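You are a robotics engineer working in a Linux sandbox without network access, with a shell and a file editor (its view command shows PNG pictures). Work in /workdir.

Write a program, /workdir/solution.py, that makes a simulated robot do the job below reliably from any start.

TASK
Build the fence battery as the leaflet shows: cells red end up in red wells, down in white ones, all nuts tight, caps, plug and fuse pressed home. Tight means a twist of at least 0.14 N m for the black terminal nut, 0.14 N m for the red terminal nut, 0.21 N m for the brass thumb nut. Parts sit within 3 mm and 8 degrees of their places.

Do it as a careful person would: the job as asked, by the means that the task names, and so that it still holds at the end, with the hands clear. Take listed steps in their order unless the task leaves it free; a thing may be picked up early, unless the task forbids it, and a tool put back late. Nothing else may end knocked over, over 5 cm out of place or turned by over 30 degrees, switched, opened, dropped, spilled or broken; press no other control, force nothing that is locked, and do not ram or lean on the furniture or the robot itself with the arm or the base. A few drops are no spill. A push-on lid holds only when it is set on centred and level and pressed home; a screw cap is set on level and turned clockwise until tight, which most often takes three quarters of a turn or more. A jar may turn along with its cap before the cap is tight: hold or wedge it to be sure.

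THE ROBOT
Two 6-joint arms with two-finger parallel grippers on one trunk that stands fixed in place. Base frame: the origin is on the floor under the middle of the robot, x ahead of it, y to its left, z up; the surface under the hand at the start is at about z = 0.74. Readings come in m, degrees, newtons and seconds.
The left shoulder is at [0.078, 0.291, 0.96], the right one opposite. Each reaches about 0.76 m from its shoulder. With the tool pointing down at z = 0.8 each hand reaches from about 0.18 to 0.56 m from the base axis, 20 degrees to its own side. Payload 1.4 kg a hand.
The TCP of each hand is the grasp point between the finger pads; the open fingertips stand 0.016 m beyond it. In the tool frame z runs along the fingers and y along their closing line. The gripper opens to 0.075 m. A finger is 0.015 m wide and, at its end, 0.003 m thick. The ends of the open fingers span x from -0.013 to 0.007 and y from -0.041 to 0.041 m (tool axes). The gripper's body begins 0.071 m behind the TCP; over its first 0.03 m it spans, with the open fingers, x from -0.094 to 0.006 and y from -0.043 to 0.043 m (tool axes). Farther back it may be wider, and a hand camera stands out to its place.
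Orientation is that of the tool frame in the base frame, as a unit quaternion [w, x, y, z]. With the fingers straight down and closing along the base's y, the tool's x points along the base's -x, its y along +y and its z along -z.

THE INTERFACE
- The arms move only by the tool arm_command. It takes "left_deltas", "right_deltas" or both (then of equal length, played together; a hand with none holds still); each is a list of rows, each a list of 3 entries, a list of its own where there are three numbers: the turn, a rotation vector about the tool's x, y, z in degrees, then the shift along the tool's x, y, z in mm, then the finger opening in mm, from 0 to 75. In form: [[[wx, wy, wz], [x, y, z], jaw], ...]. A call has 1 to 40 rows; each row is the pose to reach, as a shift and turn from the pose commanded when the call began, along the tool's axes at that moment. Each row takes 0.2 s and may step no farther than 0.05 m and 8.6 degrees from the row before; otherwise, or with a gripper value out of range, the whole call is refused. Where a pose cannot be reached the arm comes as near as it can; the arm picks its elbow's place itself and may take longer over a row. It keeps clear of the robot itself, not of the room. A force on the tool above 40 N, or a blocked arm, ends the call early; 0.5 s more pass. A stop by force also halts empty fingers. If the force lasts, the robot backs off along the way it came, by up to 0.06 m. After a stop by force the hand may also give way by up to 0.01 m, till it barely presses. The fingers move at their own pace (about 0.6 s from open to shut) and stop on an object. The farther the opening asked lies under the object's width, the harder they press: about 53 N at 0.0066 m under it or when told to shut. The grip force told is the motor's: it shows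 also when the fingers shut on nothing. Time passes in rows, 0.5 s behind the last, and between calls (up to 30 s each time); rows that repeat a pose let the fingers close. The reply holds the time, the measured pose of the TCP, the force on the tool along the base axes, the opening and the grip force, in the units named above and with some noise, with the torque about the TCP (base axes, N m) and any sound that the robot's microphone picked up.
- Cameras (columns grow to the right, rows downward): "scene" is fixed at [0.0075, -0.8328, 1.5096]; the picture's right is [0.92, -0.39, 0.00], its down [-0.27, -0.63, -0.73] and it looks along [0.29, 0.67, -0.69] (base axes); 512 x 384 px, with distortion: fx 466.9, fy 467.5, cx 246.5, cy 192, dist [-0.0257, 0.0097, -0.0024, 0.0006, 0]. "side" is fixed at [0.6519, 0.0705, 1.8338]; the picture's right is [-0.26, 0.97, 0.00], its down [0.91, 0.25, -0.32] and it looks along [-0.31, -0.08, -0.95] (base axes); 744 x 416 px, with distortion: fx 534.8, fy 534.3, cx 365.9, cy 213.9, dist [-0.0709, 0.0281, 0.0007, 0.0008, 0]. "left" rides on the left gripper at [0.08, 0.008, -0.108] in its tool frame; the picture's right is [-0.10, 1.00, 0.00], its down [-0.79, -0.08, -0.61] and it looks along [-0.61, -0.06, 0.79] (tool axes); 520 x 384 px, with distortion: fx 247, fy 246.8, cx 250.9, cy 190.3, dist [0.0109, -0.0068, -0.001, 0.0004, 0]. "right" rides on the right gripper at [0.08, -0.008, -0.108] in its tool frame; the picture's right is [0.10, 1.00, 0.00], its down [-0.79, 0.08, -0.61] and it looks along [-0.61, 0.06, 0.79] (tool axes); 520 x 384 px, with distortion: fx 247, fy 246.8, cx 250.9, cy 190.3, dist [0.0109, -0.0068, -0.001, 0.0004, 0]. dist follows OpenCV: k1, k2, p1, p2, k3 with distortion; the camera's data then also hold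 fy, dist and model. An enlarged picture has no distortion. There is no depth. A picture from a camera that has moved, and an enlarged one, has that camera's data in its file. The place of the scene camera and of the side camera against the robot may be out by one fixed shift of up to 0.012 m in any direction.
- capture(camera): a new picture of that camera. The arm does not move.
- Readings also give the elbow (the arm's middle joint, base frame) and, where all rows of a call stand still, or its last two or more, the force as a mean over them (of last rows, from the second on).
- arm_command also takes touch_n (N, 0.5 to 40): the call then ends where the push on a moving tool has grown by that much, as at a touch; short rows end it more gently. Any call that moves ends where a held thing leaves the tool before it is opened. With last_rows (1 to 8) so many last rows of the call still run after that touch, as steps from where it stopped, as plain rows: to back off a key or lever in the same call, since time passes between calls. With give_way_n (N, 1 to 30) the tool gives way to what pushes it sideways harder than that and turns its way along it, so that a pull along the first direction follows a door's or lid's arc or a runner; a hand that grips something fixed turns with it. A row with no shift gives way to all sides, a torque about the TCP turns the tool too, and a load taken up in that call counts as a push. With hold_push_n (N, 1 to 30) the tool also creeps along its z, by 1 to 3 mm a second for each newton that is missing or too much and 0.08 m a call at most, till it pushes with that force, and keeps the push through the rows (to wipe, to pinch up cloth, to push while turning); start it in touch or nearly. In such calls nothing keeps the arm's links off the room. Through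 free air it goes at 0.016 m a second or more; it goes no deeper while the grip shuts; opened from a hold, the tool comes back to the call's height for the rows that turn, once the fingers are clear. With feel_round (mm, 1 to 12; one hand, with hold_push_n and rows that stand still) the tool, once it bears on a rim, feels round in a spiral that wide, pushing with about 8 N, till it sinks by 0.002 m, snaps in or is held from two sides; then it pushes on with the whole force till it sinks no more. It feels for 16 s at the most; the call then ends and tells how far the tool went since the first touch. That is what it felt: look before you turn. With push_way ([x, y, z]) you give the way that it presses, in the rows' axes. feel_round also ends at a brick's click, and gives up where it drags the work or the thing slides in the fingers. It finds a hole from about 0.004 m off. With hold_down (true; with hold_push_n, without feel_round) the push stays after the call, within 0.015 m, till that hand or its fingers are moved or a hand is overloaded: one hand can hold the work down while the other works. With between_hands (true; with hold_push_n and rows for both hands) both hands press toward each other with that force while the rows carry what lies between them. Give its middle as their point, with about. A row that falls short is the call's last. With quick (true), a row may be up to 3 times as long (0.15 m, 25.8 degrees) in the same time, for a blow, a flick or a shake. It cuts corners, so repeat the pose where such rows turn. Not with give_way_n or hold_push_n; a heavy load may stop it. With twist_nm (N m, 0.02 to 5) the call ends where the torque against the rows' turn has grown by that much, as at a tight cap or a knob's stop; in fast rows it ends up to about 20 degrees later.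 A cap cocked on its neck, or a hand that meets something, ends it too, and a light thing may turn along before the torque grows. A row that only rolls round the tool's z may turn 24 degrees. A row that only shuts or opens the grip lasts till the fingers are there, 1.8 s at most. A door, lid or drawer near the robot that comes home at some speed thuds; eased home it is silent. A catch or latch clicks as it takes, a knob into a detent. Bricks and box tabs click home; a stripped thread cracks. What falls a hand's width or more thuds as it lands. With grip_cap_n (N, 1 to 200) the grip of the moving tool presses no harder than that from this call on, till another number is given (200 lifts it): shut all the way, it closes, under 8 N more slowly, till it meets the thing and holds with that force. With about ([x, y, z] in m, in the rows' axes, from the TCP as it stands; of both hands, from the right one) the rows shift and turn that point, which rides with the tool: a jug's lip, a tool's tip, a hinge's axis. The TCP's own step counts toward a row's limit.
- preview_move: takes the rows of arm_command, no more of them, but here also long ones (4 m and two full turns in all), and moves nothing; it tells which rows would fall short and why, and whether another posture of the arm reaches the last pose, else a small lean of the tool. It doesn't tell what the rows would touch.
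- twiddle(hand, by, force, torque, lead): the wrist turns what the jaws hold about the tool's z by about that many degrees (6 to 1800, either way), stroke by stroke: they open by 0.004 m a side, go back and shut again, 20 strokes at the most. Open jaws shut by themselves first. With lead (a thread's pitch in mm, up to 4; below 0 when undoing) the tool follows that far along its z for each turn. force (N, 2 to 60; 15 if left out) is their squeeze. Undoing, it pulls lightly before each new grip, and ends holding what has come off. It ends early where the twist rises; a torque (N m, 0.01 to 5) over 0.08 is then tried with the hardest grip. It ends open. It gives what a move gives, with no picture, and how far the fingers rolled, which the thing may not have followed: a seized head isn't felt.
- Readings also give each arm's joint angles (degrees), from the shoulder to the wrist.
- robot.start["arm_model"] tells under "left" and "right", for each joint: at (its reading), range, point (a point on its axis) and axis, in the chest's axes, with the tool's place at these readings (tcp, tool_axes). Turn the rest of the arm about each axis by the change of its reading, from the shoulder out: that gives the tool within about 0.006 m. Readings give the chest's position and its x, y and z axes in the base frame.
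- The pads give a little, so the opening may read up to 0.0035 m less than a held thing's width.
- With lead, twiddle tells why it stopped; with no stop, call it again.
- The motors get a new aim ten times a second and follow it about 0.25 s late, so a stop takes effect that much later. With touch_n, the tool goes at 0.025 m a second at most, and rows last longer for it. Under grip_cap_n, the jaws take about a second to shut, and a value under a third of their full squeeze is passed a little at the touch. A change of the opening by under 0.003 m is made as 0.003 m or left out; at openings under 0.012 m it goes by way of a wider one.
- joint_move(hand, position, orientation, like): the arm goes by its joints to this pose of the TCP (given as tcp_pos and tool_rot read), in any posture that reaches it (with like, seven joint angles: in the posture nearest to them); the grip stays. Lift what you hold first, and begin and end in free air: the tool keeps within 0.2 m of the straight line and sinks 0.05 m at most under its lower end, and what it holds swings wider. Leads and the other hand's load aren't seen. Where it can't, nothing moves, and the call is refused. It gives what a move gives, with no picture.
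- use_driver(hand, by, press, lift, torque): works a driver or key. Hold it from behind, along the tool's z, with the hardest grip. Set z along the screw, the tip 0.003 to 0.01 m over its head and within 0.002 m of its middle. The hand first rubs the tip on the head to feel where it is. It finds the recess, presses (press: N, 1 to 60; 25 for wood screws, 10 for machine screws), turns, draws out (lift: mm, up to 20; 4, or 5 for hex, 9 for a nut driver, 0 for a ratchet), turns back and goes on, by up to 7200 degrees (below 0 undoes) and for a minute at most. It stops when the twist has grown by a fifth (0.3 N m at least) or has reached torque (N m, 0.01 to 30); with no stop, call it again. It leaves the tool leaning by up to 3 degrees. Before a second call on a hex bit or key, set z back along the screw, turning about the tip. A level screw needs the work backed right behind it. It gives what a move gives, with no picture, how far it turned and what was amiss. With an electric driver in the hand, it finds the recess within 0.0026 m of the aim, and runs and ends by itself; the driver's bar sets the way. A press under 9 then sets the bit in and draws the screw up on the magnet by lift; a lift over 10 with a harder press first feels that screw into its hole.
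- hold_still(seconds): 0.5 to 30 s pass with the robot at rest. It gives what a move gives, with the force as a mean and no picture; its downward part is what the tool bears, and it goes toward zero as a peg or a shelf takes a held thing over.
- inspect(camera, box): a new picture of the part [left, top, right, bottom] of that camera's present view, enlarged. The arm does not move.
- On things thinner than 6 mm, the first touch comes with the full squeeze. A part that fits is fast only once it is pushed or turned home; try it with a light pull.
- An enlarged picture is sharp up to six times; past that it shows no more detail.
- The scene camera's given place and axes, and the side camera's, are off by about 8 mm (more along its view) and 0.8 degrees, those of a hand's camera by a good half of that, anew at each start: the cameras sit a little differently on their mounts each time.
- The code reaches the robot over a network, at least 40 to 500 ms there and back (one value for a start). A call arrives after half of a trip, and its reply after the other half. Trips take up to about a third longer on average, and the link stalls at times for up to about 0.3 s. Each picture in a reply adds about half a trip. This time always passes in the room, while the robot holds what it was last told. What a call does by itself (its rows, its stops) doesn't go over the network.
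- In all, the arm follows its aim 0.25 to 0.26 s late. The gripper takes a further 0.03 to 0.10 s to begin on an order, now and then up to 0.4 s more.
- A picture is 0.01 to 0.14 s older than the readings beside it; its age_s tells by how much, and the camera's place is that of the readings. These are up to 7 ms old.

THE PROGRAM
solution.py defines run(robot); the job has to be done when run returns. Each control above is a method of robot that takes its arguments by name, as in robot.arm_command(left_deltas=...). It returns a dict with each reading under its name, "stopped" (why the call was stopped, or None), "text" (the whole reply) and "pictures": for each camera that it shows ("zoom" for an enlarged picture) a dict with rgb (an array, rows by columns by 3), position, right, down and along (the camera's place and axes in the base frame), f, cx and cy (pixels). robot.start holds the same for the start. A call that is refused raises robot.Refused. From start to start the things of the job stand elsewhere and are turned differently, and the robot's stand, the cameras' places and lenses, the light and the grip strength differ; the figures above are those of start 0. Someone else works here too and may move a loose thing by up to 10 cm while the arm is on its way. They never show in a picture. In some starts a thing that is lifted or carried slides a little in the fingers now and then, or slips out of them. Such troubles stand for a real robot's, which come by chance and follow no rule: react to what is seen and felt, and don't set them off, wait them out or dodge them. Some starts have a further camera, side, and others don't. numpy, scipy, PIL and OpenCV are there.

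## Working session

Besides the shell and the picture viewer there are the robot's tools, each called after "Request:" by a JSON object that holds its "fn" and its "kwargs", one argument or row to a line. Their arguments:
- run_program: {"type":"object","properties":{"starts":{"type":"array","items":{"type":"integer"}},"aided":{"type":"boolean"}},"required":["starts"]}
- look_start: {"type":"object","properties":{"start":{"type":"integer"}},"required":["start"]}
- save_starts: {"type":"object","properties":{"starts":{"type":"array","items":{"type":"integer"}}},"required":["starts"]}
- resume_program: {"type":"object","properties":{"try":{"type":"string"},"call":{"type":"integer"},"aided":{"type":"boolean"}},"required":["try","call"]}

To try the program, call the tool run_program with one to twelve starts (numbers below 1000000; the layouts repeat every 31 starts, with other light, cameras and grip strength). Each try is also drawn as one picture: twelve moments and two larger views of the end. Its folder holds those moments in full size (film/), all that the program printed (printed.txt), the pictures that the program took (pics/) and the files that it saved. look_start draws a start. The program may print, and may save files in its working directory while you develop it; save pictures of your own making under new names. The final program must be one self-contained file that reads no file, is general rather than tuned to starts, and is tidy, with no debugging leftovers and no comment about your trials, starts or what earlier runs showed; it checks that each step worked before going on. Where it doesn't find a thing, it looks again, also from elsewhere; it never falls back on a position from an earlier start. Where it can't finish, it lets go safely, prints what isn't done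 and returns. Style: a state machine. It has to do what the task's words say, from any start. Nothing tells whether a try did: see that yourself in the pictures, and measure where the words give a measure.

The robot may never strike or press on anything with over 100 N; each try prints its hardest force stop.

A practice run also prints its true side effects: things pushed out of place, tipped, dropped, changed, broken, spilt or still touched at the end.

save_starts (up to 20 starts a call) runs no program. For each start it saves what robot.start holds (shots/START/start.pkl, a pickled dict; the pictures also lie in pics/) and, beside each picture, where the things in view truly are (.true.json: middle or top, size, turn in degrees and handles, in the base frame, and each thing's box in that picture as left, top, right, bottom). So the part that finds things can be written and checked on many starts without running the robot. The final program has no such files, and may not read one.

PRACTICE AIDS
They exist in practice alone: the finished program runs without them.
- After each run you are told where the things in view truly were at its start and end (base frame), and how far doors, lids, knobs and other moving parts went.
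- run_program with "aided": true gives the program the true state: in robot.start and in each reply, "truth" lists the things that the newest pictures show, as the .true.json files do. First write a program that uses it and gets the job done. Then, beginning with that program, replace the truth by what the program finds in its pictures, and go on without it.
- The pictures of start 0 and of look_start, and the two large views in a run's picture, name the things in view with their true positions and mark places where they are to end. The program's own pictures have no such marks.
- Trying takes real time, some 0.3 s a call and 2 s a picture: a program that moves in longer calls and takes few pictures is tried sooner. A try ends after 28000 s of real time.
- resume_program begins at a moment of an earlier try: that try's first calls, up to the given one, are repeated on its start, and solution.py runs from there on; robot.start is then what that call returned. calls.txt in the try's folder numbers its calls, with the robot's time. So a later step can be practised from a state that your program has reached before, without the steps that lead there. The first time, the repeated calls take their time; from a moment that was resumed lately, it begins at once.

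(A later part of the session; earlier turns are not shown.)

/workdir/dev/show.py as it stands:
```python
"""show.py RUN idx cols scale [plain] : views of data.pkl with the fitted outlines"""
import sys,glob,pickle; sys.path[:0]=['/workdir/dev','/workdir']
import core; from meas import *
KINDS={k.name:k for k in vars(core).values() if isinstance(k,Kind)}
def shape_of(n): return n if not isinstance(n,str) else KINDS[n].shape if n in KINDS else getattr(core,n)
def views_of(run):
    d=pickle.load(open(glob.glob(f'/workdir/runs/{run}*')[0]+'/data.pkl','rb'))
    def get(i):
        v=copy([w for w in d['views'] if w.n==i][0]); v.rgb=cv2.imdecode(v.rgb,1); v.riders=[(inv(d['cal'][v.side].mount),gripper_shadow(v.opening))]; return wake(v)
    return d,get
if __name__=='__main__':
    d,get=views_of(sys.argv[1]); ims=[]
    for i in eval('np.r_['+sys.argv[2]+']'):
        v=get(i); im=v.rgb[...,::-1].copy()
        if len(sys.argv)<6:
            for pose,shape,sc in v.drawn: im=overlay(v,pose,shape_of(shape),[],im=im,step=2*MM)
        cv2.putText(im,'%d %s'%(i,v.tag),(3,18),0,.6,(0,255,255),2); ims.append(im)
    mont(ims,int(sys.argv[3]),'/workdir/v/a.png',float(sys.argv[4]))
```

```bash
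cd /workdir && grep -B3 -A1 "did not close" runs/038_*/log.txt | cut -c1-190; sed -n 895,901p runs/038_start20/calls.txt | cut -c1-400; grep -h "  shut" runs/038_*/log.txt | awk '{print $2}' | sort -n | uniq -c | sort -k2 -n | tr '\n' ';'
```

```text
runs/038_start16/log.txt-  RESTING [ 0.1 -0.8  1.2 -0.1  0.1 -0. ]
runs/038_start16/log.txt-  settle [ 6.7  3.8 12.1] > 9.4 3
runs/038_start16/log.txt-  shut 42.1 0N [-4.4 -2.2 -0.6 -0.5  1.2 -0.2]
runs/038_start16/log.txt:TROUBLE the fingers did not close on the brass thumb nut as they should
runs/038_start16/log.txt-== recover brass thumb nut call 507 t 942 cpu 55
--
runs/038_start2/log.txt-  RESTING [-0.  -0.2  5.5 -0.   0.1 -0.1]
runs/038_start2/log.txt-  settle [ 9.   1.7 12.7] > 10.6 3
runs/038_start2/log.txt-  shut 42.0 0N [-6.4  0.2 -1.1 -0.5  1.5  0.1]
runs/038_start2/log.txt:TROUBLE the fingers did not close on the brass thumb nut as they should
runs/038_start2/log.txt-== recover brass thumb nut call 1106 t 1662 cpu 102
--
runs/038_start2/log.txt-  RESTING [-0.1 -0.8  2.8  0.   0.1 -0.1]
runs/038_start2/log.txt-  settle [ 7.7  0.7 12.6] > 10.2 3
runs/038_start2/log.txt-  shut 42.0 0N [-0.8  0.8  0.1  0.4  0.3 -0.2]
runs/038_start2/log.txt:TROUBLE the fingers did not close on the brass thumb nut as they should
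runs/038_start2/log.txt-== recover brass thumb nut call 1368 t 2199 cpu 115
--
runs/038_start20/log.txt-  glide [-0.5 -0.9 -0.5 -0.2  0.1  0. ] F [-0.4 -0.5 -0.3]
runs/038_start20/log.txt-  sight 362 0.63 (fit 0.65) [-0.3 -0.7  1.2  0.  -0.   0. ]
runs/038_start20/log.txt-  shut 46.6 0N [ 1.8 -0.9  0.2 -0.4 -0.4  0.1]
runs/038_start20/log.txt:TROUBLE the fingers did not close on the black terminal nut as they should
runs/038_start20/log.txt-== recover black terminal nut call 900 t 1817 cpu 88
--
runs/038_start23/log.txt-  RESTING [-0.2 -0.1 -0.3 -0.2 -0.1 -0. ]
runs/038_start23/log.txt-  settle [ 9.5  2.3 12.5] > 10.6 3
runs/038_start23/log.txt-  shut 42.3 0N [-5.8 -1.   0.5  0.   1.5 -0. ]
runs/038_start23/log.txt:TROUBLE the fingers did not close on the brass thumb nut as they should
runs/038_start23/log.txt-== recover brass thumb nut call 646 t 1226 cpu 70
895 1802.0 s inspect
896 1805.2 s arm_command
897 1809.0 s arm_command
898 1809.2 s inspect
899 1815.3 s arm_command
900 1816.8 s arm_command
901 1817.7 s joint_move
      1 7.9;      1 8.1;      1 15.2;      2 15.3;      4 15.4;      3 15.5;      2 16.5;      3 16.6;      5 16.7;     10 16.8;      1 16.9;      1 22.2;      3 22.3;      6 22.4;      2 22.5;      2 22.6;     13 25.3;     32 25.4;     73 25.5;     24 25.6;    123 25.7;     41 25.8;     14 25.9;     47 26.0;     10 26.1;     28 26.2;     20 26.3;     57 26.4;     22 26.5;     24 26.6;     52 26.7;     64 26.8;     57 26.9;     22 27.0;     12 27.1;      1 27.9;      2 28.0;      4 28.1;      1 28.2;      1 30.4;      1 30.5;      1 30.6;     13 30.7;     18 30.8;     23 30.9;     33 31.0;      5 31.1;      2 31.2;      2 42.0;      1 42.1;      1 42.3;      1 46.6;
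```

```bash
cd /workdir && cat dev/calls.py; python3 dev/calls.py 038_start20 1795 1825; python3 dev/calls.py 038_start16 915 945; sed -n 455,470p runs/038_start16/log.txt | cut -c1-200
```

```text
from show import *
d,get=views_of(sys.argv[1]); t0,t1=map(float,sys.argv[2:4]); np.set_printoptions(precision=1)
for c in d['calls']:
    if t0<=c['t']<=t1: print('%.1f'%c['t'],c['side'],c['n'],c['ok'],'goal',c['goal']/DEG,'aim-goal',(c['aim']-c['goal'])/DEG,'q-goal',(c['q']-c['goal'])/DEG,'F',c['F'],'op %.1f'%c['opening'])
1798.3 right 18 True goal [-40.2 -13.3 117.   67.7  87.8 -13.7] aim-goal [-0.1 -0.9  0.3  0.6  0.6  0.5] q-goal [ 0.4 -0.2 -0.4 -0.3 -0.  -0.8] F [2.  0.2 1. ] op 41.0
1801.0 left 10 True goal [ -4.2  21.3 121.9  27.4 100.4  45.1] aim-goal [ 0.1  0.9  0.4 -0.6  0.6  0.5] q-goal [ 0.2  1.2 -0.5 -0.1  0.4  0.1] F [ 0.5 -0.1  1.1] op 46.6
1805.2 left 12 True goal [ -4.4  22.7 122.8  25.1 100.4  44.9] aim-goal [ 0.  -0.1 -0.3  0.   0.   0. ] q-goal [ 0.  -0.1  0.1 -0.1 -0.   0. ] F [-1.8  0.3 -0.6] op 46.6
1809.0 left 16 True goal [ -4.3  26.6 124.2  19.9 100.5  45. ] aim-goal [ 0.  -0.1 -0.2  0.   0.   0. ] q-goal [ 0.1  0.   0.1 -0.  -0.2  0.1] F [-0.4 -0.5 -0.3] op 46.6
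1815.3 left 3 True goal [ -4.3  26.6 124.2  19.9 100.5  45. ] aim-goal [ 0.  -0.1 -0.2  0.   0.   0. ] q-goal [ 0.   0.   0.1 -0.6 -0.6  0.2] F [ 0.8 -0.3 -1.6] op 28.6
1816.8 left 3 True goal [ -4.3  26.6 124.2  19.9 100.5  45. ] aim-goal [ 0.  -0.1 -0.2  0.   0.   0. ] q-goal [ 0.   0.   0.1 -0.4 -0.5  0.2] F [-0.3 -0.3 -0.5] op 46.6
1819.1 left 3 True goal [ -4.3  26.6 124.2  19.9 100.5  45. ] aim-goal [ 0.  -0.1 -0.2  0.   0.   0. ] q-goal [ 0.   0.   0.  -0.4 -0.5  0.2] F [-0.4  0.  -0.3] op 46.6
1822.8 left 15 True goal [ -4.3  22.6 122.8  25.   99.9  45.2] aim-goal [ 0.  -0.1 -0.3  0.   0.   0. ] q-goal [ 0.1  0.1  0.2 -0.3  0.1  0. ] F [0.4 1.1 0.8] op 46.6
917.4 right 11 True goal [ 36.6  49.2  59.4  63.1  64.3 -77.3] aim-goal [ 0.   0.  -0.5  0.   0.   0. ] q-goal [ 0.1 -0.3 -0.2 -0.1  0.3 -0.1] F [-0.8 -0.5 -0.1] op 41.9
918.9 right 3 True goal [ 36.6  49.2  59.4  63.1  64.3 -77.3] aim-goal [ 0.   0.  -0.5  0.   0.   0. ] q-goal [ 0.1 -0.3 -0.2  0.2  0.2 -0.1] F [-0.2  0.   0.4] op 26.7
924.0 right 22 True goal [ 44.6  49.5  58.   64.7 113.5  78.3] aim-goal [ 0.1  1.5 -0.9  0.8  0.4  0.5] q-goal [-0.4  0.1 -0.  -0.2 -0.7 -0.6] F [-2.8 -4.4  0. ] op 26.7
930.0 right 27 True goal [ 36.6  49.1  59.4  63.3  64.3 -77.4] aim-goal [ 0.   0.1 -0.5  0.   0.   0. ] q-goal [ 0.1 -0.6 -1.1 -0.6  0.4  0.1] F [3.  2.3 3.4] op 41.5
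933.5 right 11 True goal [ 36.7  49.5  59.2  63.2  64.3 -77.3] aim-goal [ 0.   0.1 -0.5  0.   0.   0. ] q-goal [ 0.1 -0.9 -1.  -0.3  0.2 -0.1] F [2.3 0.8 3.4] op 41.6
936.4 right 11 True goal [ 36.7  49.5  59.2  63.2  64.3 -77.3] aim-goal [ 0.   0.1 -0.4  0.   0.   0. ] q-goal [ 0.1 -1.2 -0.4 -0.7  0.2  0. ] F [-0.7 -0.9  3.1] op 41.6
939.2 right 11 True goal [ 36.7  49.5  59.2  63.2  64.3 -77.3] aim-goal [ 0.   0.2 -0.3  0.   0.   0. ] q-goal [ 0.  -0.9 -0.8 -0.3  0.1  0. ] F [-1.3  0.4  2.5] op 41.6
941.1 right 3 True goal [ 36.7  49.5  59.2  63.2  64.3 -77.3] aim-goal [ 0.   0.2 -0.3  0.   0.   0. ] q-goal [ 0.1 -0.9 -0.9  1.2 -0.2  0.2] F [ 0.  -0.2  3.6] op 7.2
942.5 right 3 True goal [ 36.7  49.5  59.2  63.2  64.3 -77.3] aim-goal [ 0.   0.2 -0.3  0.   0.   0. ] q-goal [ 0.  -0.9 -0.8  0.8 -0.2  0.2] F [-0.7 -0.4  1.6] op 42.1
944.6 right 3 True goal [ 36.7  49.5  59.2  63.2  64.3 -77.3] aim-goal [ 0.   0.2 -0.3  0.   0.   0. ] q-goal [-0.  -0.9 -0.8  0.8 -0.2  0.2] F [-1.5 -0.7  0.7] op 42.1
  shut 26.9 53N [-0.5  0.5 -0.  -0.   0.   0.1]
  TURN h 2.1 ang 149 tw -0.08 [ 0.3 -0.7  1.4 -1.2  0.9] F [-2.1 -4.5 -0.7] open 26.9 drift [1.  0.7 1.8]
== run_down brass thumb nut call 494 t 914 cpu 54
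  holder 212 0.63 n405 [ 0.1  0.1  1.   0.1 -0.2  0.1]
  sight 213 0.68 (fit 0.76) [ 0.2 -0.9  0.2 -0.   0.1 -0. ]
  RESTING [ 0.2 -0.9  1.7 -0.1  0.1 -0.1]
  settle [-2.2 -1.  -4.7] > 2.3 1
  shut 26.7 53N [-1.  -0.5 -0.  -0.1  0.3  0. ]
  TURN h 1.7 ang 150 tw -0.06 [ 1.  -1.5  1.  -1.   0.6] F [-2.8 -4.4  0. ] open 26.7 drift [-0.   0.2 -0.5]
== run_down brass thumb nut call 500 t 930 cpu 54
  holder 214 0.64 n402 [ 0.1  0.5  0.4  0.1 -0.1  0. ]
  sight 215 0.60 (fit 0.73) [ 0.1 -0.8 -1.2 -0.1  0.1 -0. ]
  RESTING [ 0.1 -0.8  1.2 -0.1  0.1 -0. ]
  settle [ 6.7  3.8 12.1] > 9.4 3
  shut 42.1 0N [-4.4 -2.2 -0.6 -0.5  1.2 -0.2]
TROUBLE the fingers did not close on the brass thumb nut as they should
```

```bash
cd /workdir && cat dev/show.py dev/t_hold.py; python3 dev/show.py 038_start20 361,362,363,364,365,370 3 0.8
```

```text
"""show.py RUN idx cols scale [plain] : views of data.pkl with the fitted outlines"""
import sys,glob,pickle; sys.path[:0]=['/workdir/dev','/workdir']
import core; from meas import *
KINDS={k.name:k for k in vars(core).values() if isinstance(k,Kind)}
def shape_of(n): return n if not isinstance(n,str) else KINDS[n].shape if n in KINDS else getattr(core,n)
def views_of(run):
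    d=pickle.load(open(glob.glob(f'/workdir/runs/{run}*')[0]+'/data.pkl','rb'))
    def get(i):
        v=copy([w for w in d['views'] if w.n==i][0]); v.rgb=cv2.imdecode(v.rgb,1); v.riders=[(inv(d['cal'][v.side].mount),gripper_shadow(v.opening))]; return wake(v)
    return d,get
if __name__=='__main__':
    d,get=views_of(sys.argv[1]); ims=[]
    for i in eval('np.r_['+sys.argv[2]+']'):
        v=get(i); im=v.rgb[...,::-1].copy()
        if len(sys.argv)<6:
            for pose,shape,sc in v.drawn: im=overlay(v,pose,shape_of(shape),[],im=im,step=2*MM)
        cv2.putText(im,'%d %s'%(i,v.tag),(3,18),0,.6,(0,255,255),2); ims.append(im)
    mont(ims,int(sys.argv[3]),'/workdir/v/a.png',float(sys.argv[4]))
import os; os.environ['OMP_NUM_THREADS']=os.environ['OPENBLAS_NUM_THREADS']='1'
from show import *
import os; os.chdir('/tmp')
import rec; rec.LOG=open('/tmp/log%d.txt'%os.getpid(),'w')
class R: 
    start=None; Refused=Exception
def job_at(run,n): return rec.restore(R,run,n)
def edges_image(v,fit,scale=2,reach=4):
    im=cv2.resize(v.rgb[...,::-1].copy(),None,fx=scale,fy=scale,interpolation=cv2.INTER_CUBIC)
    e=fit.edges[0]; pl,wt=e.peaks(reach)
    for u,n,p,w in zip(e.uv,e.normal,pl,wt):
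        P=lambda u:tuple(np.int32((u*scale+(scale-1)/2)*16))
        cv2.circle(im,P(u),20,(0,255,0),-1,cv2.LINE_AA,4)
        if w.max()>.2: cv2.circle(im,P(u+n*p[w.argmax()]),16,(255,0,255),-1,cv2.LINE_AA,4)
    return im
if __name__=='__main__':
    d,get=views_of('031'); job=job_at('031',703); b=job.bench; v=get(62)
    others=b.scene()[2:]
    for sz in(.002,.0007):
        fit=Fit([v],b.holder,HOLDER,others,[.002,.002,sz,.004,.004,.01],4*MM,2*MM); print(fit.score,fit.count,rec.v6(gap(b.holder,fit.pose)))
    cv2.imwrite('/workdir/v/a.png',edges_image(v,fit))
```

View /workdir/v/a.png

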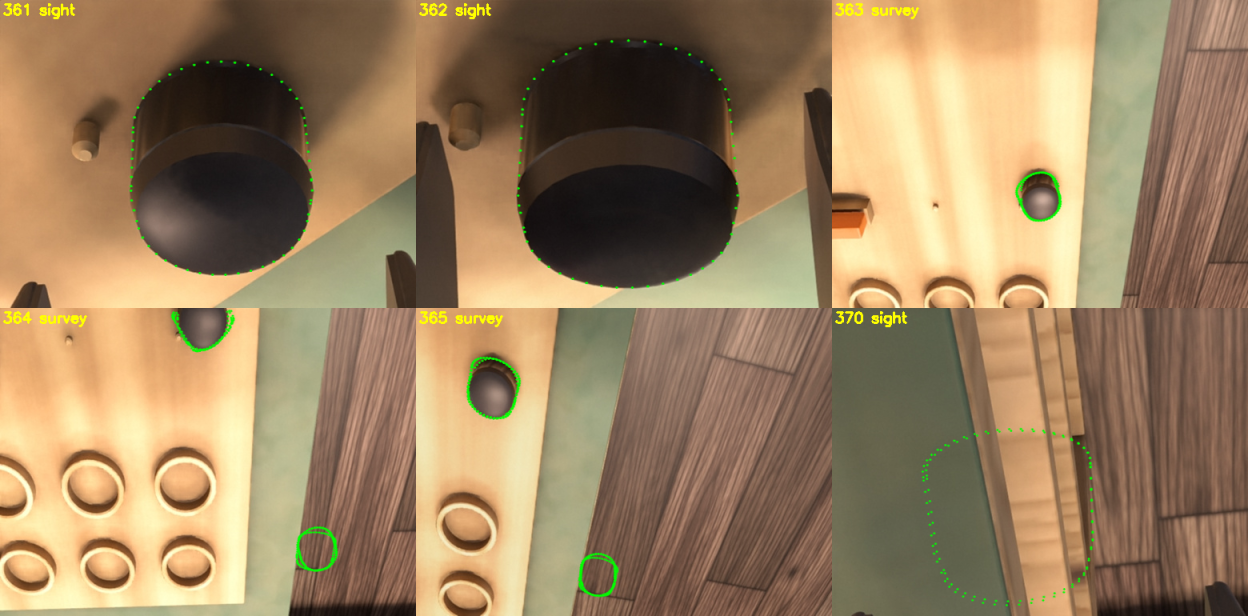

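```bash
cd /workdir && python3 dev/show.py 038_start2 53:62 3 0.8
```

```text
(no output)
```

View /workdir/v/a.png

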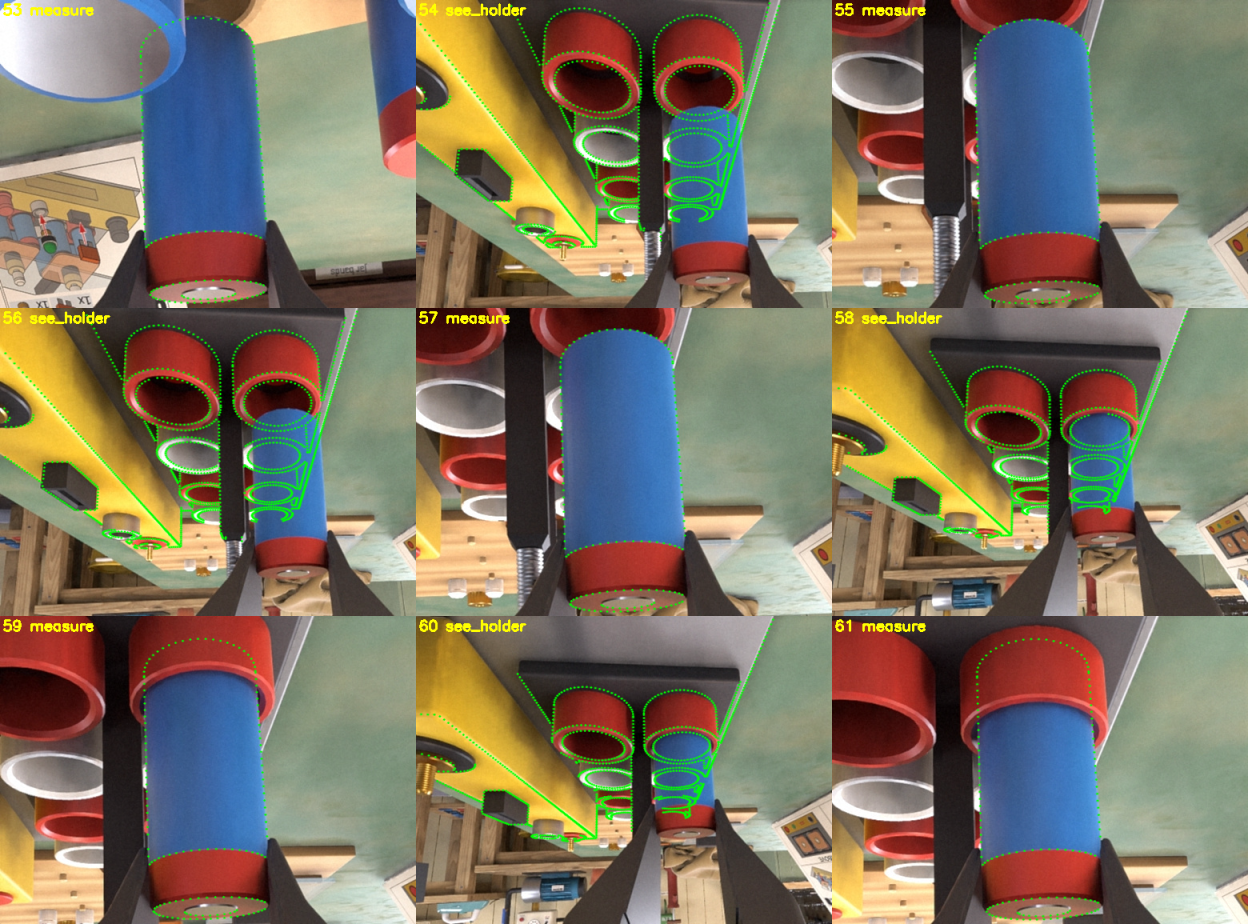

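```bash
cd /workdir && sed -i "s|glob.glob(f'/workdir/runs/{run}\*')\[0\]|sorted(glob.glob(f'/workdir/runs/{run}*'))[0]|" dev/*.py && grep -n "glob.glob" dev/*.py | cut -c1-160; python3 dev/show.py 038_start2 53:62 3 0.8
```

```text
dev/f1.py:3:d=pickle.load(open(glob.glob('/workdir/runs/012*')[0]+'/d.pkl','rb')); D=d['D']; ch=d['chain']; S=np.array([1,1,-1,1,1,1.])
dev/meas.py:10:    d=pickle.load(open(sorted(glob.glob(f'/workdir/runs/{run}*'))[0]+'/data.pkl','rb'))
dev/mont.py:11:    d=glob.glob(f'/workdir/runs/{sys.argv[1]}*')[0]; fs=sorted(glob.glob(d+'/pics/*.png')); fs=[f for f in fs if '/000_' not in f]
dev/o2.py:6:    tr=json.load(open(glob.glob(f'/workdir/shots/{n}/pics/*side.true.json')[0])); tr=tr if isinstance(tr,list) else tr['things']
dev/p1.py:6:    for f in glob.glob(f'/workdir/shots/{n}/pics/*.true.json'):
dev/rec.py:127:    job=U(open(sorted(glob.glob(f'/workdir/runs/{run}*'))[0]+'/ck_%d.pkl'%n,'rb')).load(); job.refused=robot.Refused; job.state=getattr(job,job.s
dev/show.py:7:    d=pickle.load(open(sorted(glob.glob(f'/workdir/runs/{run}*'))[0]+'/data.pkl','rb'))
dev/t_s.py:3:    return sorted(int(f.split('ck_')[1][:-4]) for f in glob.glob(f'/workdir/runs/{run}/ck_*.pkl'))
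dev/t_s3.py:3:def cks(run): return sorted(int(f.split('ck_')[1][:-4]) for f in glob.glob(f'/workdir/runs/{run}/ck_*.pkl'))
dev/t_tr.py:3:for d in sorted(glob.glob('runs/037*')):
```

View /workdir/v/a.png

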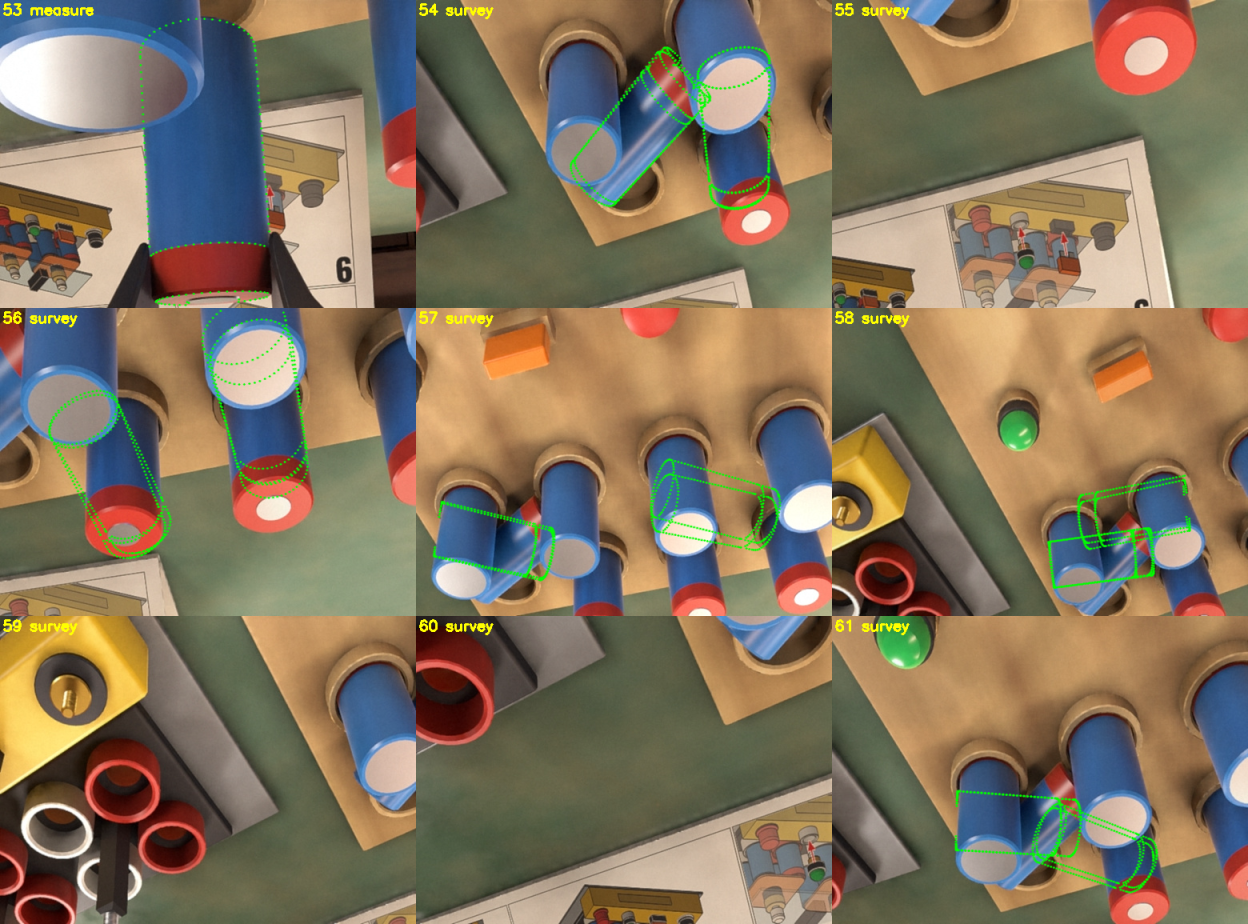

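```bash
cd /workdir && sed -n 298,372p runs/038_start13/log.txt | cut -c1-170; echo ......; sed -n 645,680p runs/038_start1/log.txt | cut -c1-170
```

```text
== choose link plate call 364 t 624 cpu 53
== approach link plate call 364 t 624 cpu 53
  plan link plate right final cost 1.5 tilt 10 open 46 rel 40 head -90>0 sweep 0 hold 3.7
  anchor right adrift False [ 0.1 -0.1  0.  -0.  -0.  -0. ] dt 0.7
  sight 154 0.61 (fit 0.64) [-2.4  1.3  0.1 -0.3  0.1  0.1]
== grasp link plate call 367 t 631 cpu 53
  glide [ 1.5 -0.1  0.5  0.  -0.1  0.2] F [0.1 0.5 0.8]
  sight 155 0.56 (fit 0.57) [-0.3 -0.3  0.5 -0.   0.  -0.1]
  shut 26.1 58N [-0.3 -0.2  0.1  0.   0.1 -0. ]
  glide [-0.4  0.2 -3.5  0.2  0.3 -0.1] F [ 0.3  0.2 -1.6]
  inhand 156 0.66 0.66 n276 [ 0.4  0.   0.2 -0.1 -0.2  0.3] y 0.0 open 26.1
== insert link plate call 374 t 647 cpu 54
    ! 375 648.8 stopped in row 5 (right hand): the held thing left the tool; the commanded pose is now the measured one []
TROUBLE the right arm was stopped on its way
== recover link plate call 375 t 649 cpu 54
  anchor right adrift False [-0.5 -0.3 -0.4  0.1  0.1  0. ] dt 0.8
  glide [ 1.8 -0.7 -0.7 -0.   0.1 -0.1] F [ 1.3 -1.  -0.8]
== choose link plate call 380 t 656 cpu 54
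== search link plate call 380 t 656 cpu 54
  locate link plate scores 1.04 0.18 0.15 (array([  98., -434.,    9.]), 0) (array([  74., -246.,   11.]), 9)
  locate cpu 1.7
== choose link plate call 394 t 670 cpu 56
== approach link plate call 394 t 670 cpu 56
  plan link plate right final cost 1.1 tilt 6 open 46 rel 40 head 41>40 sweep 0 hold 5.7
  anchor right adrift False [ 0.1  0.1 -0.2  0.   0.   0.2] dt 0.8
  sight 164 0.40 (fit 0.60) [-3.9  3.2  3.1  1.  -0.2 -0.9]
== grasp link plate call 397 t 675 cpu 56
  glide [ 0.5 -0.7  0.9 -0.1 -0.   0.1] F [ 0.2 -0.9 -0.5]
  sight 165 0.47 (fit 0.56) [-0.3  0.3  1.  -0.6 -0.3  0.6]
  shut 25.8 58N [-0.4  0.  -0.   0.   0.  -0. ]
    ! 403 689.9 stopped in row 8 (right hand): the held thing left the tool; the commanded pose is now the measured one []
  anchor right adrift False [ 0.  -0.2  0.1  0.1 -0.  -0.1] dt 0.8
  glide [ 0.2 -1.1  1.5 -0.3 -0.1 -0.1] F [-0.9  0.2  0. ]
TROUBLE the link plate left the fingers
== recover link plate call 405 t 693 cpu 56
  anchor right adrift False [-0.   0.   0.2 -0.  -0.   0. ] dt 0.8
  glide [-0.7  0.2 -1.7  0.1  0.3 -0. ] F [-0.7  0.7 -1. ]
== choose link plate call 410 t 701 cpu 56
== search link plate call 410 t 701 cpu 56
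  locate link plate scores 1.03 0.17 0.05 (array([  98., -434.,    9.]), 0) (array([  69., -243.,   13.]), 9)
  locate cpu 1.7
== choose link plate call 424 t 714 cpu 58
== approach link plate call 424 t 714 cpu 58
  plan link plate right final cost 1.0 tilt 3 open 46 rel 40 head -16>70 sweep 0 hold 5.7
  anchor right adrift False [ 0.2 -0.1 -0.  -0.  -0.1  0.2] dt 0.7
  sight 173 0.48 (fit 0.63) [-1.8  0.6  3.4 -0.9  0.4 -0.6]
== grasp link plate call 427 t 719 cpu 59
  glide [ 0.9  0.   1.3 -0.1 -0.2  0. ] F [-1.   0.2  0.2]
  sight 174 0.49 (fit 0.56) [-0.3  0.   0.1 -0.3  0.1 -0.1]
  shut 25.8 58N [-0.  -0.1 -0.   0.  -0.  -0. ]
  glide [-0.6  0.2 -2.7  0.3  0.2 -0. ] F [ 0.4 -0.3 -1.8]
  inhand 175 0.60 0.62 n276 [-5.5 -0.1  7.5  1.1 -3.6  5.8] y -0.1 open 25.6
== insert link plate call 433 t 732 cpu 59
    ! 434 733.5 stopped in row 4 (right hand): the held thing left the tool; the commanded pose is now the measured one []
TROUBLE the right arm was stopped on its way
== recover link plate call 434 t 734 cpu 59
  anchor right adrift False [-0.4 -0.1 -0.4  0.   0.1 -0. ] dt 0.7
  glide [ 0.8 -0.6 -0.5  0.   0.  -0.1] F [-0.1 -0.5  0.4]
== choose link plate call 439 t 741 cpu 59
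== search link plate call 439 t 741 cpu 59
  locate link plate scores 1.06 0.11 0.05 (array([  98., -434.,    9.]), 0) (array([  80., -248.,   12.]), 8)
  locate cpu 1.8
== choose link plate call 453 t 754 cpu 61
== approach link plate call 453 t 754 cpu 61
  plan link plate right final cost 1.3 tilt 2 open 46 rel 40 head -3>0 sweep 0 hold 5.7
  anchor right adrift False [ 0.3 -0.1 -0.1 -0.  -0.1  0.1] dt 0.8
  sight 183 0.58 (fit 0.66) [-2.2  1.4  4.1 -0.1  0.3 -0.6]
== grasp link plate call 456 t 758 cpu 62
  glide [ 0.8 -0.5  1.  -0.2 -0.2  0. ] F [-0.1  0.1  0.6]
  sight 184 0.57 (fit 0.61) [0.2 1.1 0.2 0.1 0.1 0.2]
  shut 26.1 58N [-0.   0.1  0.   0.   0.  -0.1]
  glide [-0.  -0.2 -3.1  0.2  0.1 -0.2] F [ 1.4 -0.5 -1.7]
  inhand 185 0.60 0.60 n280 [ 0.2  0.1  0.1 -0.5 -0.  -0.1] y 0.1 open 26.1
== insert link plate call 463 t 774 cpu 62
  holder 186 0.65 n485 [ 3.1 -1.5  1.3 -0.1 -0.2 -0.6]
......
== choose white cap call 674 t 1390 cpu 70
== approach white cap call 674 t 1390 cpu 70
  plan white cap right final cost 0.9 tilt 15 open 38 rel 32 head -40>32 sweep 0 hold 5.8
  anchor right adrift False [ 0.4  0.3  0.   0.  -0.  -0. ] dt 0.8
  sight 277 0.61 (fit 0.70) [ 0.5  0.3  0.6  0.  -0.   0. ]
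== grasp white cap call 677 t 1397 cpu 70
  glide [-0.9  0.9 -1.7  0.1  0.2 -0. ] F [ 0.7 -0.4  0.1]
  sight 278 0.58 (fit 0.72) [-0.4 -0.6  0.6 -0.   0.   0. ]
  shut 16.7 57N [ 0.2  0.2  0.  -0.   0.   0.1]
  glide [ 0.3  0.1 -1.3  0.1  0.1 -0. ] F [ 1.3 -0.8 -0.4]
  inhand 279 0.72 0.75 n49 [-0.7  0.1  0.2 -0.1 -0.3  0. ] y 0.1 open 16.7
== insert white cap call 683 t 1411 cpu 70
    ! 684 1413.6 stopped in row 8 (right hand): the held thing left the tool; the commanded pose is now the measured one []
TROUBLE the right arm was stopped on its way
== recover white cap call 684 t 1414 cpu 70
  anchor right adrift False [-0.6 -0.2 -0.3  0.1  0.1 -0.2] dt 0.9
  glide [ 0.7 -0.7 -0.4 -0.1 -0.2 -0.1] F [-2.2  1.5 -1.1]
== choose white cap call 689 t 1422 cpu 71
== search white cap call 689 t 1422 cpu 71
  locate white cap scores 1.07 (array([ -40., -369.,   10.]), 0) (array([ -91., -393.,   10.]), 0)
  locate cpu 0.1
== choose white cap call 703 t 1439 cpu 71
== approach white cap call 703 t 1439 cpu 71
  plan white cap right final cost 0.9 tilt 15 open 38 rel 32 head -50>32 sweep 0 hold 5.8
  anchor right adrift False [ 1.  -0.6  0.1 -0.1 -0.2  0. ] dt 1.0
  sight 287 0.60 (fit 0.70) [-0.2  0.4  0.3 -0.  -0.   0. ]
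== grasp white cap call 706 t 1442 cpu 71
  glide [ 0.8 -0.2  0.5 -0.2 -0.1  0. ] F [-1.4  1.   0. ]
  sight 288 0.51 (fit 0.72) [ 0.8 -0.2  0.5  0.  -0.   0. ]
  shut 16.7 57N [-0.1 -0.3  0.   0.  -0.  -0.1]
  glide [-0.1  0.4 -1.5  0.1  0.  -0.1] F [ 0.8 -1.1 -0.7]
  inhand 289 0.72 0.76 n54 [-0.8  0.1 -0.2  0.1 -0.6 -0. ] y 0.1 open 16.7
== insert white cap call 712 t 1456 cpu 71
  holder 290 0.54 n194 [ 0.5 -2.   0.6 -0.1 -0.   0.1]
  inhand 291 0.52 0.17 n69 [ 0.   0.  -0.1 -0.1 -0.1  0. ] y 0.1 open 16.7
  AIM [-1.8  2.4 31.3  0.5 -0.  -0. ] F [-0.2  0.2  1. ]
```

```bash
cd /workdir && sed -n 245,275p runs/038_start21/log.txt | cut -c1-170; echo ......; sed -n 1190,1235p runs/038_start23/log.txt | cut -c1-170; echo .....;  sed -n 255,290p runs/038_start1/log.txt | cut -c1-170
```

```text
  shut 30.9 57N [-0.3  0.4  0.1  0.1  0.1  0. ]
  glide [-0.6 -1.  -4.9 -0.4  0.4  0. ] F [-0.4 -0.4 -3.1]
  inhand 126 0.67 0.73 n198 [-2.8  0.3 15.  -0.3  1.6  0.1] y 0.3 open 30.4
== insert cell, red end down call 315 t 710 cpu 48
  holder 127 0.63 n480 [ 0.4 -2.6  0.2 -0.   0.1 -0.2]
  inhand 128 0.70 0.74 n155 [-0.3  0.1  1.5  0.3  0.6 -0.1] y 0.4 open 30.4
  AIM [-0.6  1.1 30.6 -0.   1.3  0.2] F [ 6.5  1.5 -1.2]
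  holder 129 0.66 n452 [-0.1 -0.   0.4 -0.1  0.1  0.1]
  inhand 130 0.71 0.68 n151 [ 0.3  0.3  0.6 -0.4 -0.4  0.1] y 0.6 open 30.4
  AIM [ 0.3 -0.3 24.   0.1 -0.4 -0.1] F [ 0.5 -0.3 -1.2]
    ! 324 732.4 stopped in row 4 (right hand): the held thing left the tool; the commanded pose is now the measured one []
  anchor right adrift False [-0.1  0.3  0.  -0.1  0.  -0. ] dt 1.2
TROUBLE the cell, red end down left the fingers
== recover cell, red end down call 326 t 737 cpu 48
  anchor right adrift False [ 0.1  0.   0.1 -0.   0.   0. ] dt 1.2
  glide [ 0.3 -0.5 -1.5 -0.   0.1  0. ] F [3.  1.  0.7]
== choose cell, red end down call 331 t 747 cpu 48
== search cell, red end down call 331 t 747 cpu 48
  holder 131 0.47 0.47 n453 [0.4 0.8 1.2 0.  0.1 0. ]
  sight 132 0.57 (fit 0.61) [ 0.6 -0.3 -1.3 -0.1 -0.2  0. ]
  sight 132 0.54 (fit 0.58) [-0.2 -0.4 -8.1 -0.1 -0.   0. ]
  sight 132 0.11 (fit 0.26) [-0.  -0.4 -1.8 -0.  -0.   0. ]
== choose cell, red end down call 334 t 751 cpu 49
== approach cell, red end down call 334 t 751 cpu 49
  plan cell, red end down right final cost 2.5 tilt 0 open 52 rel 46 head -91>-91 sweep 0 hold 50.0
  anchor right adrift False [ 0.1 -0.1  0.  -0.  -0.  -0.1] dt 1.2
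  sight 133 0.37 (fit 0.47) [-1.4 -0.2 -0.3  0.2  0.3 -0. ]
== grasp cell, red end down call 337 t 758 cpu 49
  glide [-0.5 -0.4 -1.1  0.1  0.1 -0. ] F [2.  0.3 0.1]
  sight 134 0.36 (fit 0.44) [-1.2  0.2 -0.  -0.1 -0.1  0. ]
  shut 30.7 56N [ 0.1  0.3 -0.1 -0.1 -0.  -0. ]
......
== choose plug call 1218 t 2452 cpu 108
== approach plug call 1218 t 2452 cpu 108
  plan plug right final cost 0.3 tilt 15 open 44 rel 38 head 40>4 sweep 0 hold 15.8
  anchor right adrift False [ 2.4 -2.9 -1.8 -0.1  0.1 -0.4] dt 0.8
  sight 457 0.47 (fit 0.52) [-0.1  0.4 -1.2  0.1 -0.1 -0. ]
== grasp plug call 1222 t 2466 cpu 108
  glide [ 0.4  0.1  2.5  0.3 -0.2 -0.1] F [0.8 0.1 0. ]
  sight 458 0.53 (fit 0.58) [-1.1  1.9 -0.2 -0.   0.  -0. ]
  shut 22.4 55N [-0.1  0.2  0.   0.   0.   0. ]
  glide [-0.9 -0.5 -5.  -0.4  0.3 -0.1] F [ 0.7  1.1 -0.9]
  inhand 459 0.60 0.51 n119 [-0.5  0.2  0.  -0.   1.   0. ] y 0.2 open 22.4
== insert plug call 1229 t 2483 cpu 109
    ! 1230 2484.7 stopped in row 5 (right hand): the held thing left the tool; the commanded pose is now the measured one []
TROUBLE the right arm was stopped on its way
== recover plug call 1230 t 2485 cpu 109
  anchor right adrift False [ 1.1  0.7  2.8  0.3 -0.3 -0. ] dt 0.8
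  glide [ -8.5  -7.6 -15.6  -0.8   0.8   0.1] F [ 0.8  1.1 -0.5]
== choose plug call 1235 t 2492 cpu 109
== search plug call 1235 t 2492 cpu 109
  anchor left adrift False [-2.  -0.3 -0.9 -0.5 -0.  -0.7] dt 38.8
  locate plug scores 0.87 (array([-55., 186.,   8.]), 0)
  locate cpu 0.5
== choose plug call 1250 t 2511 cpu 110
== approach plug call 1250 t 2511 cpu 110
  plan plug right final cost 0.4 tilt 15 open 44 rel 38 head 70>4 sweep 0 hold 15.8
  anchor right adrift False [ 0.1 -0.1 -0.9  0.  -0.  -0. ] dt 0.8
  sight 467 0.51 (fit 0.53) [ 1.3  2.3  0.  -0.  -0.2  0. ]
== grasp plug call 1254 t 2523 cpu 110
  glide [ 1.   1.1  3.7  0.4 -0.5  0. ] F [0.4 0.7 1. ]
  sight 468 0.49 (fit 0.52) [-2.5  2.   0.1 -0.   0.  -0. ]
  shut 22.4 56N [-0.5 -0.1 -0.1 -0.1  0.1  0. ]
  glide [-1.7 -0.9 -4.8 -0.3  0.3  0. ] F [-1.6 -1.5 -0.3]
  inhand 469 0.53 0.50 n116 [ 0.5  0.2 -0.2 -0.   0.7  0. ] y 0.2 open 22.4
== insert plug call 1262 t 2542 cpu 111
  holder 470 0.64 n754 [-0.2 -0.6  0.2 -0.1  0.2  0.1]
  inhand 471 0.60 0.59 n115 [ 0.3 -0.  -0.3 -0.1  0.4  0. ] y 0.2 open 22.4
  AIM [ 0.1  2.3 34.9  0.2  0.1  0. ] F [0.2 0.1 1.1]
  holder 472 0.64 n643 [-0.3 -0.  -0.1 -0.1  0.1  0. ]
  inhand 473 0.54 0.51 n116 [ 0.2  0.  -0.2 -0.   0.2  0. ] y 0.2 open 22.4
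  AIM [ 0.   0.  21.   0.   0.5 -0. ] F [0.9 0.5 0.4]
  holder 474 0.69 n506 [-0.3 -0.1 -0.3 -0.   0.1 -0. ]
  inhand 475 0.58 0.58 n92 [ 0.4 -0.  -0.1 -0.   0.7  0. ] y 0.2 open 22.4
  AIM [-0.2 -0.3  5.8 -0.2  1.  -0. ] F [ 1.1  0.5 -0.4]
== seat plug call 1273 t 2560 cpu 112
== press plug call 1274 t 2564 cpu 112
  holder 476 0.68 n462 [-0.3  0.4 -0.8 -0.1  0.1  0. ]
.....
  holder 135 0.53 n634 [-0.2  0.   0.2  0.2 -0.   0. ]
  inhand 136 0.68 0.67 n152 [-0.1  0.1  0.2 -0.1 -0.1  0. ] y 1.0 open 31.0
  AIM [-0.1  0.1 12.7  0.1  0.3 -0.1] F [-0.4 -0.4 -1.2]
== seat cell, red end down call 323 t 601 cpu 42
  holder 137 0.53 n690 [-0.2 -0.1  0.2  0.1  0.1  0.1]
  inhand 138 0.60 0.54 n129 [ 0.2  0.2 -0.3 -0.1  0.1  0.1] y 1.2 open 31.0
  AIM [ 0.1  0.  -0.2  0.3  0.2 -0.3] F [-0.8  0.1  1.3]
== release cell, red end down call 326 t 606 cpu 43
  glide [ 2.5  0.9 -0.1  0.1 -0.3 -0.1] F [-1.   0.  -0.1]
== check cell, red end down call 329 t 613 cpu 43
  holder 139 0.56 n576 [ 0.1  0.6  0.4  0.2  0.  -0. ]
  sight 140 0.51 (fit 0.54) [ 3.2  3.3 -2.1 -0.3 -0.   0. ]
  RESTING [ 3.2  3.3 -2.5 -0.1  0.2 -0.2]
TROUBLE the cell, red end down does not sit in its place
== recover cell, red end down call 331 t 613 cpu 43
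  anchor right adrift False [ 0.1 -0.1  0.  -0.  -0.  -0. ] dt 1.8
  glide [ 2.7  1.3  1.1  0.1 -0.4 -0. ] F [-0.8  0.  -0.3]
== choose cell, red end down call 334 t 620 cpu 43
== approach cell, red end down call 334 t 620 cpu 43
  plan cell, red end down right final cost 4.9 tilt 20 open 46 rel 46 head 52>52 sweep 0 hold 61.4
  anchor right adrift False [-0.1  0.2  0.   0.  -0.   0.3] dt 0.9
  sight 141 0.46 (fit 0.43) [-1.6 -1.7  1.4 -0.1 -0.   0. ]
== grasp cell, red end down call 337 t 623 cpu 45
  glide [ 1.3  0.   1.4  0.  -0.1 -0.2] F [-0.4 -0.8 -0.3]
  sight 142 0.42 (fit 0.53) [ 0.4 -0.8  1.8 -0.2 -0.1  0. ]
  shut 30.7 57N [-0.3  0.3 -0.   0.1  0.1  0. ]
== seat cell, red end down call 343 t 639 cpu 45
  holder 143 0.57 n575 [-0.1 -0.9  0.6  0.1  0.1  0. ]
  inhand 144 0.59 0.41 n125 [ 2.3  0.4  1.4 -0.   3.2  0. ] y 0.4 open 30.7
  AIM [-0.7 -1.4 -1.8 -2.9  1.9 -0.4] F [ 0.9 -0.2  0.8]
== release cell, red end down call 346 t 642 cpu 45
  glide [ 1.5  1.8 -0.7  0.1 -0.3 -0.1] F [ 0.3  0.2 -1.2]
== check cell, red end down call 349 t 650 cpu 45
  holder 145 0.58 n583 [-0.2  1.1  0.5  0.1  0.  -0. ]
  sight 146 0.44 (fit 0.42) [ 0.2 -0.3  1.6  2.8 -1.8 -0. ]
  RESTING [ 0.2 -0.3 -0.1 -0.1  0.  -0.4]
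```

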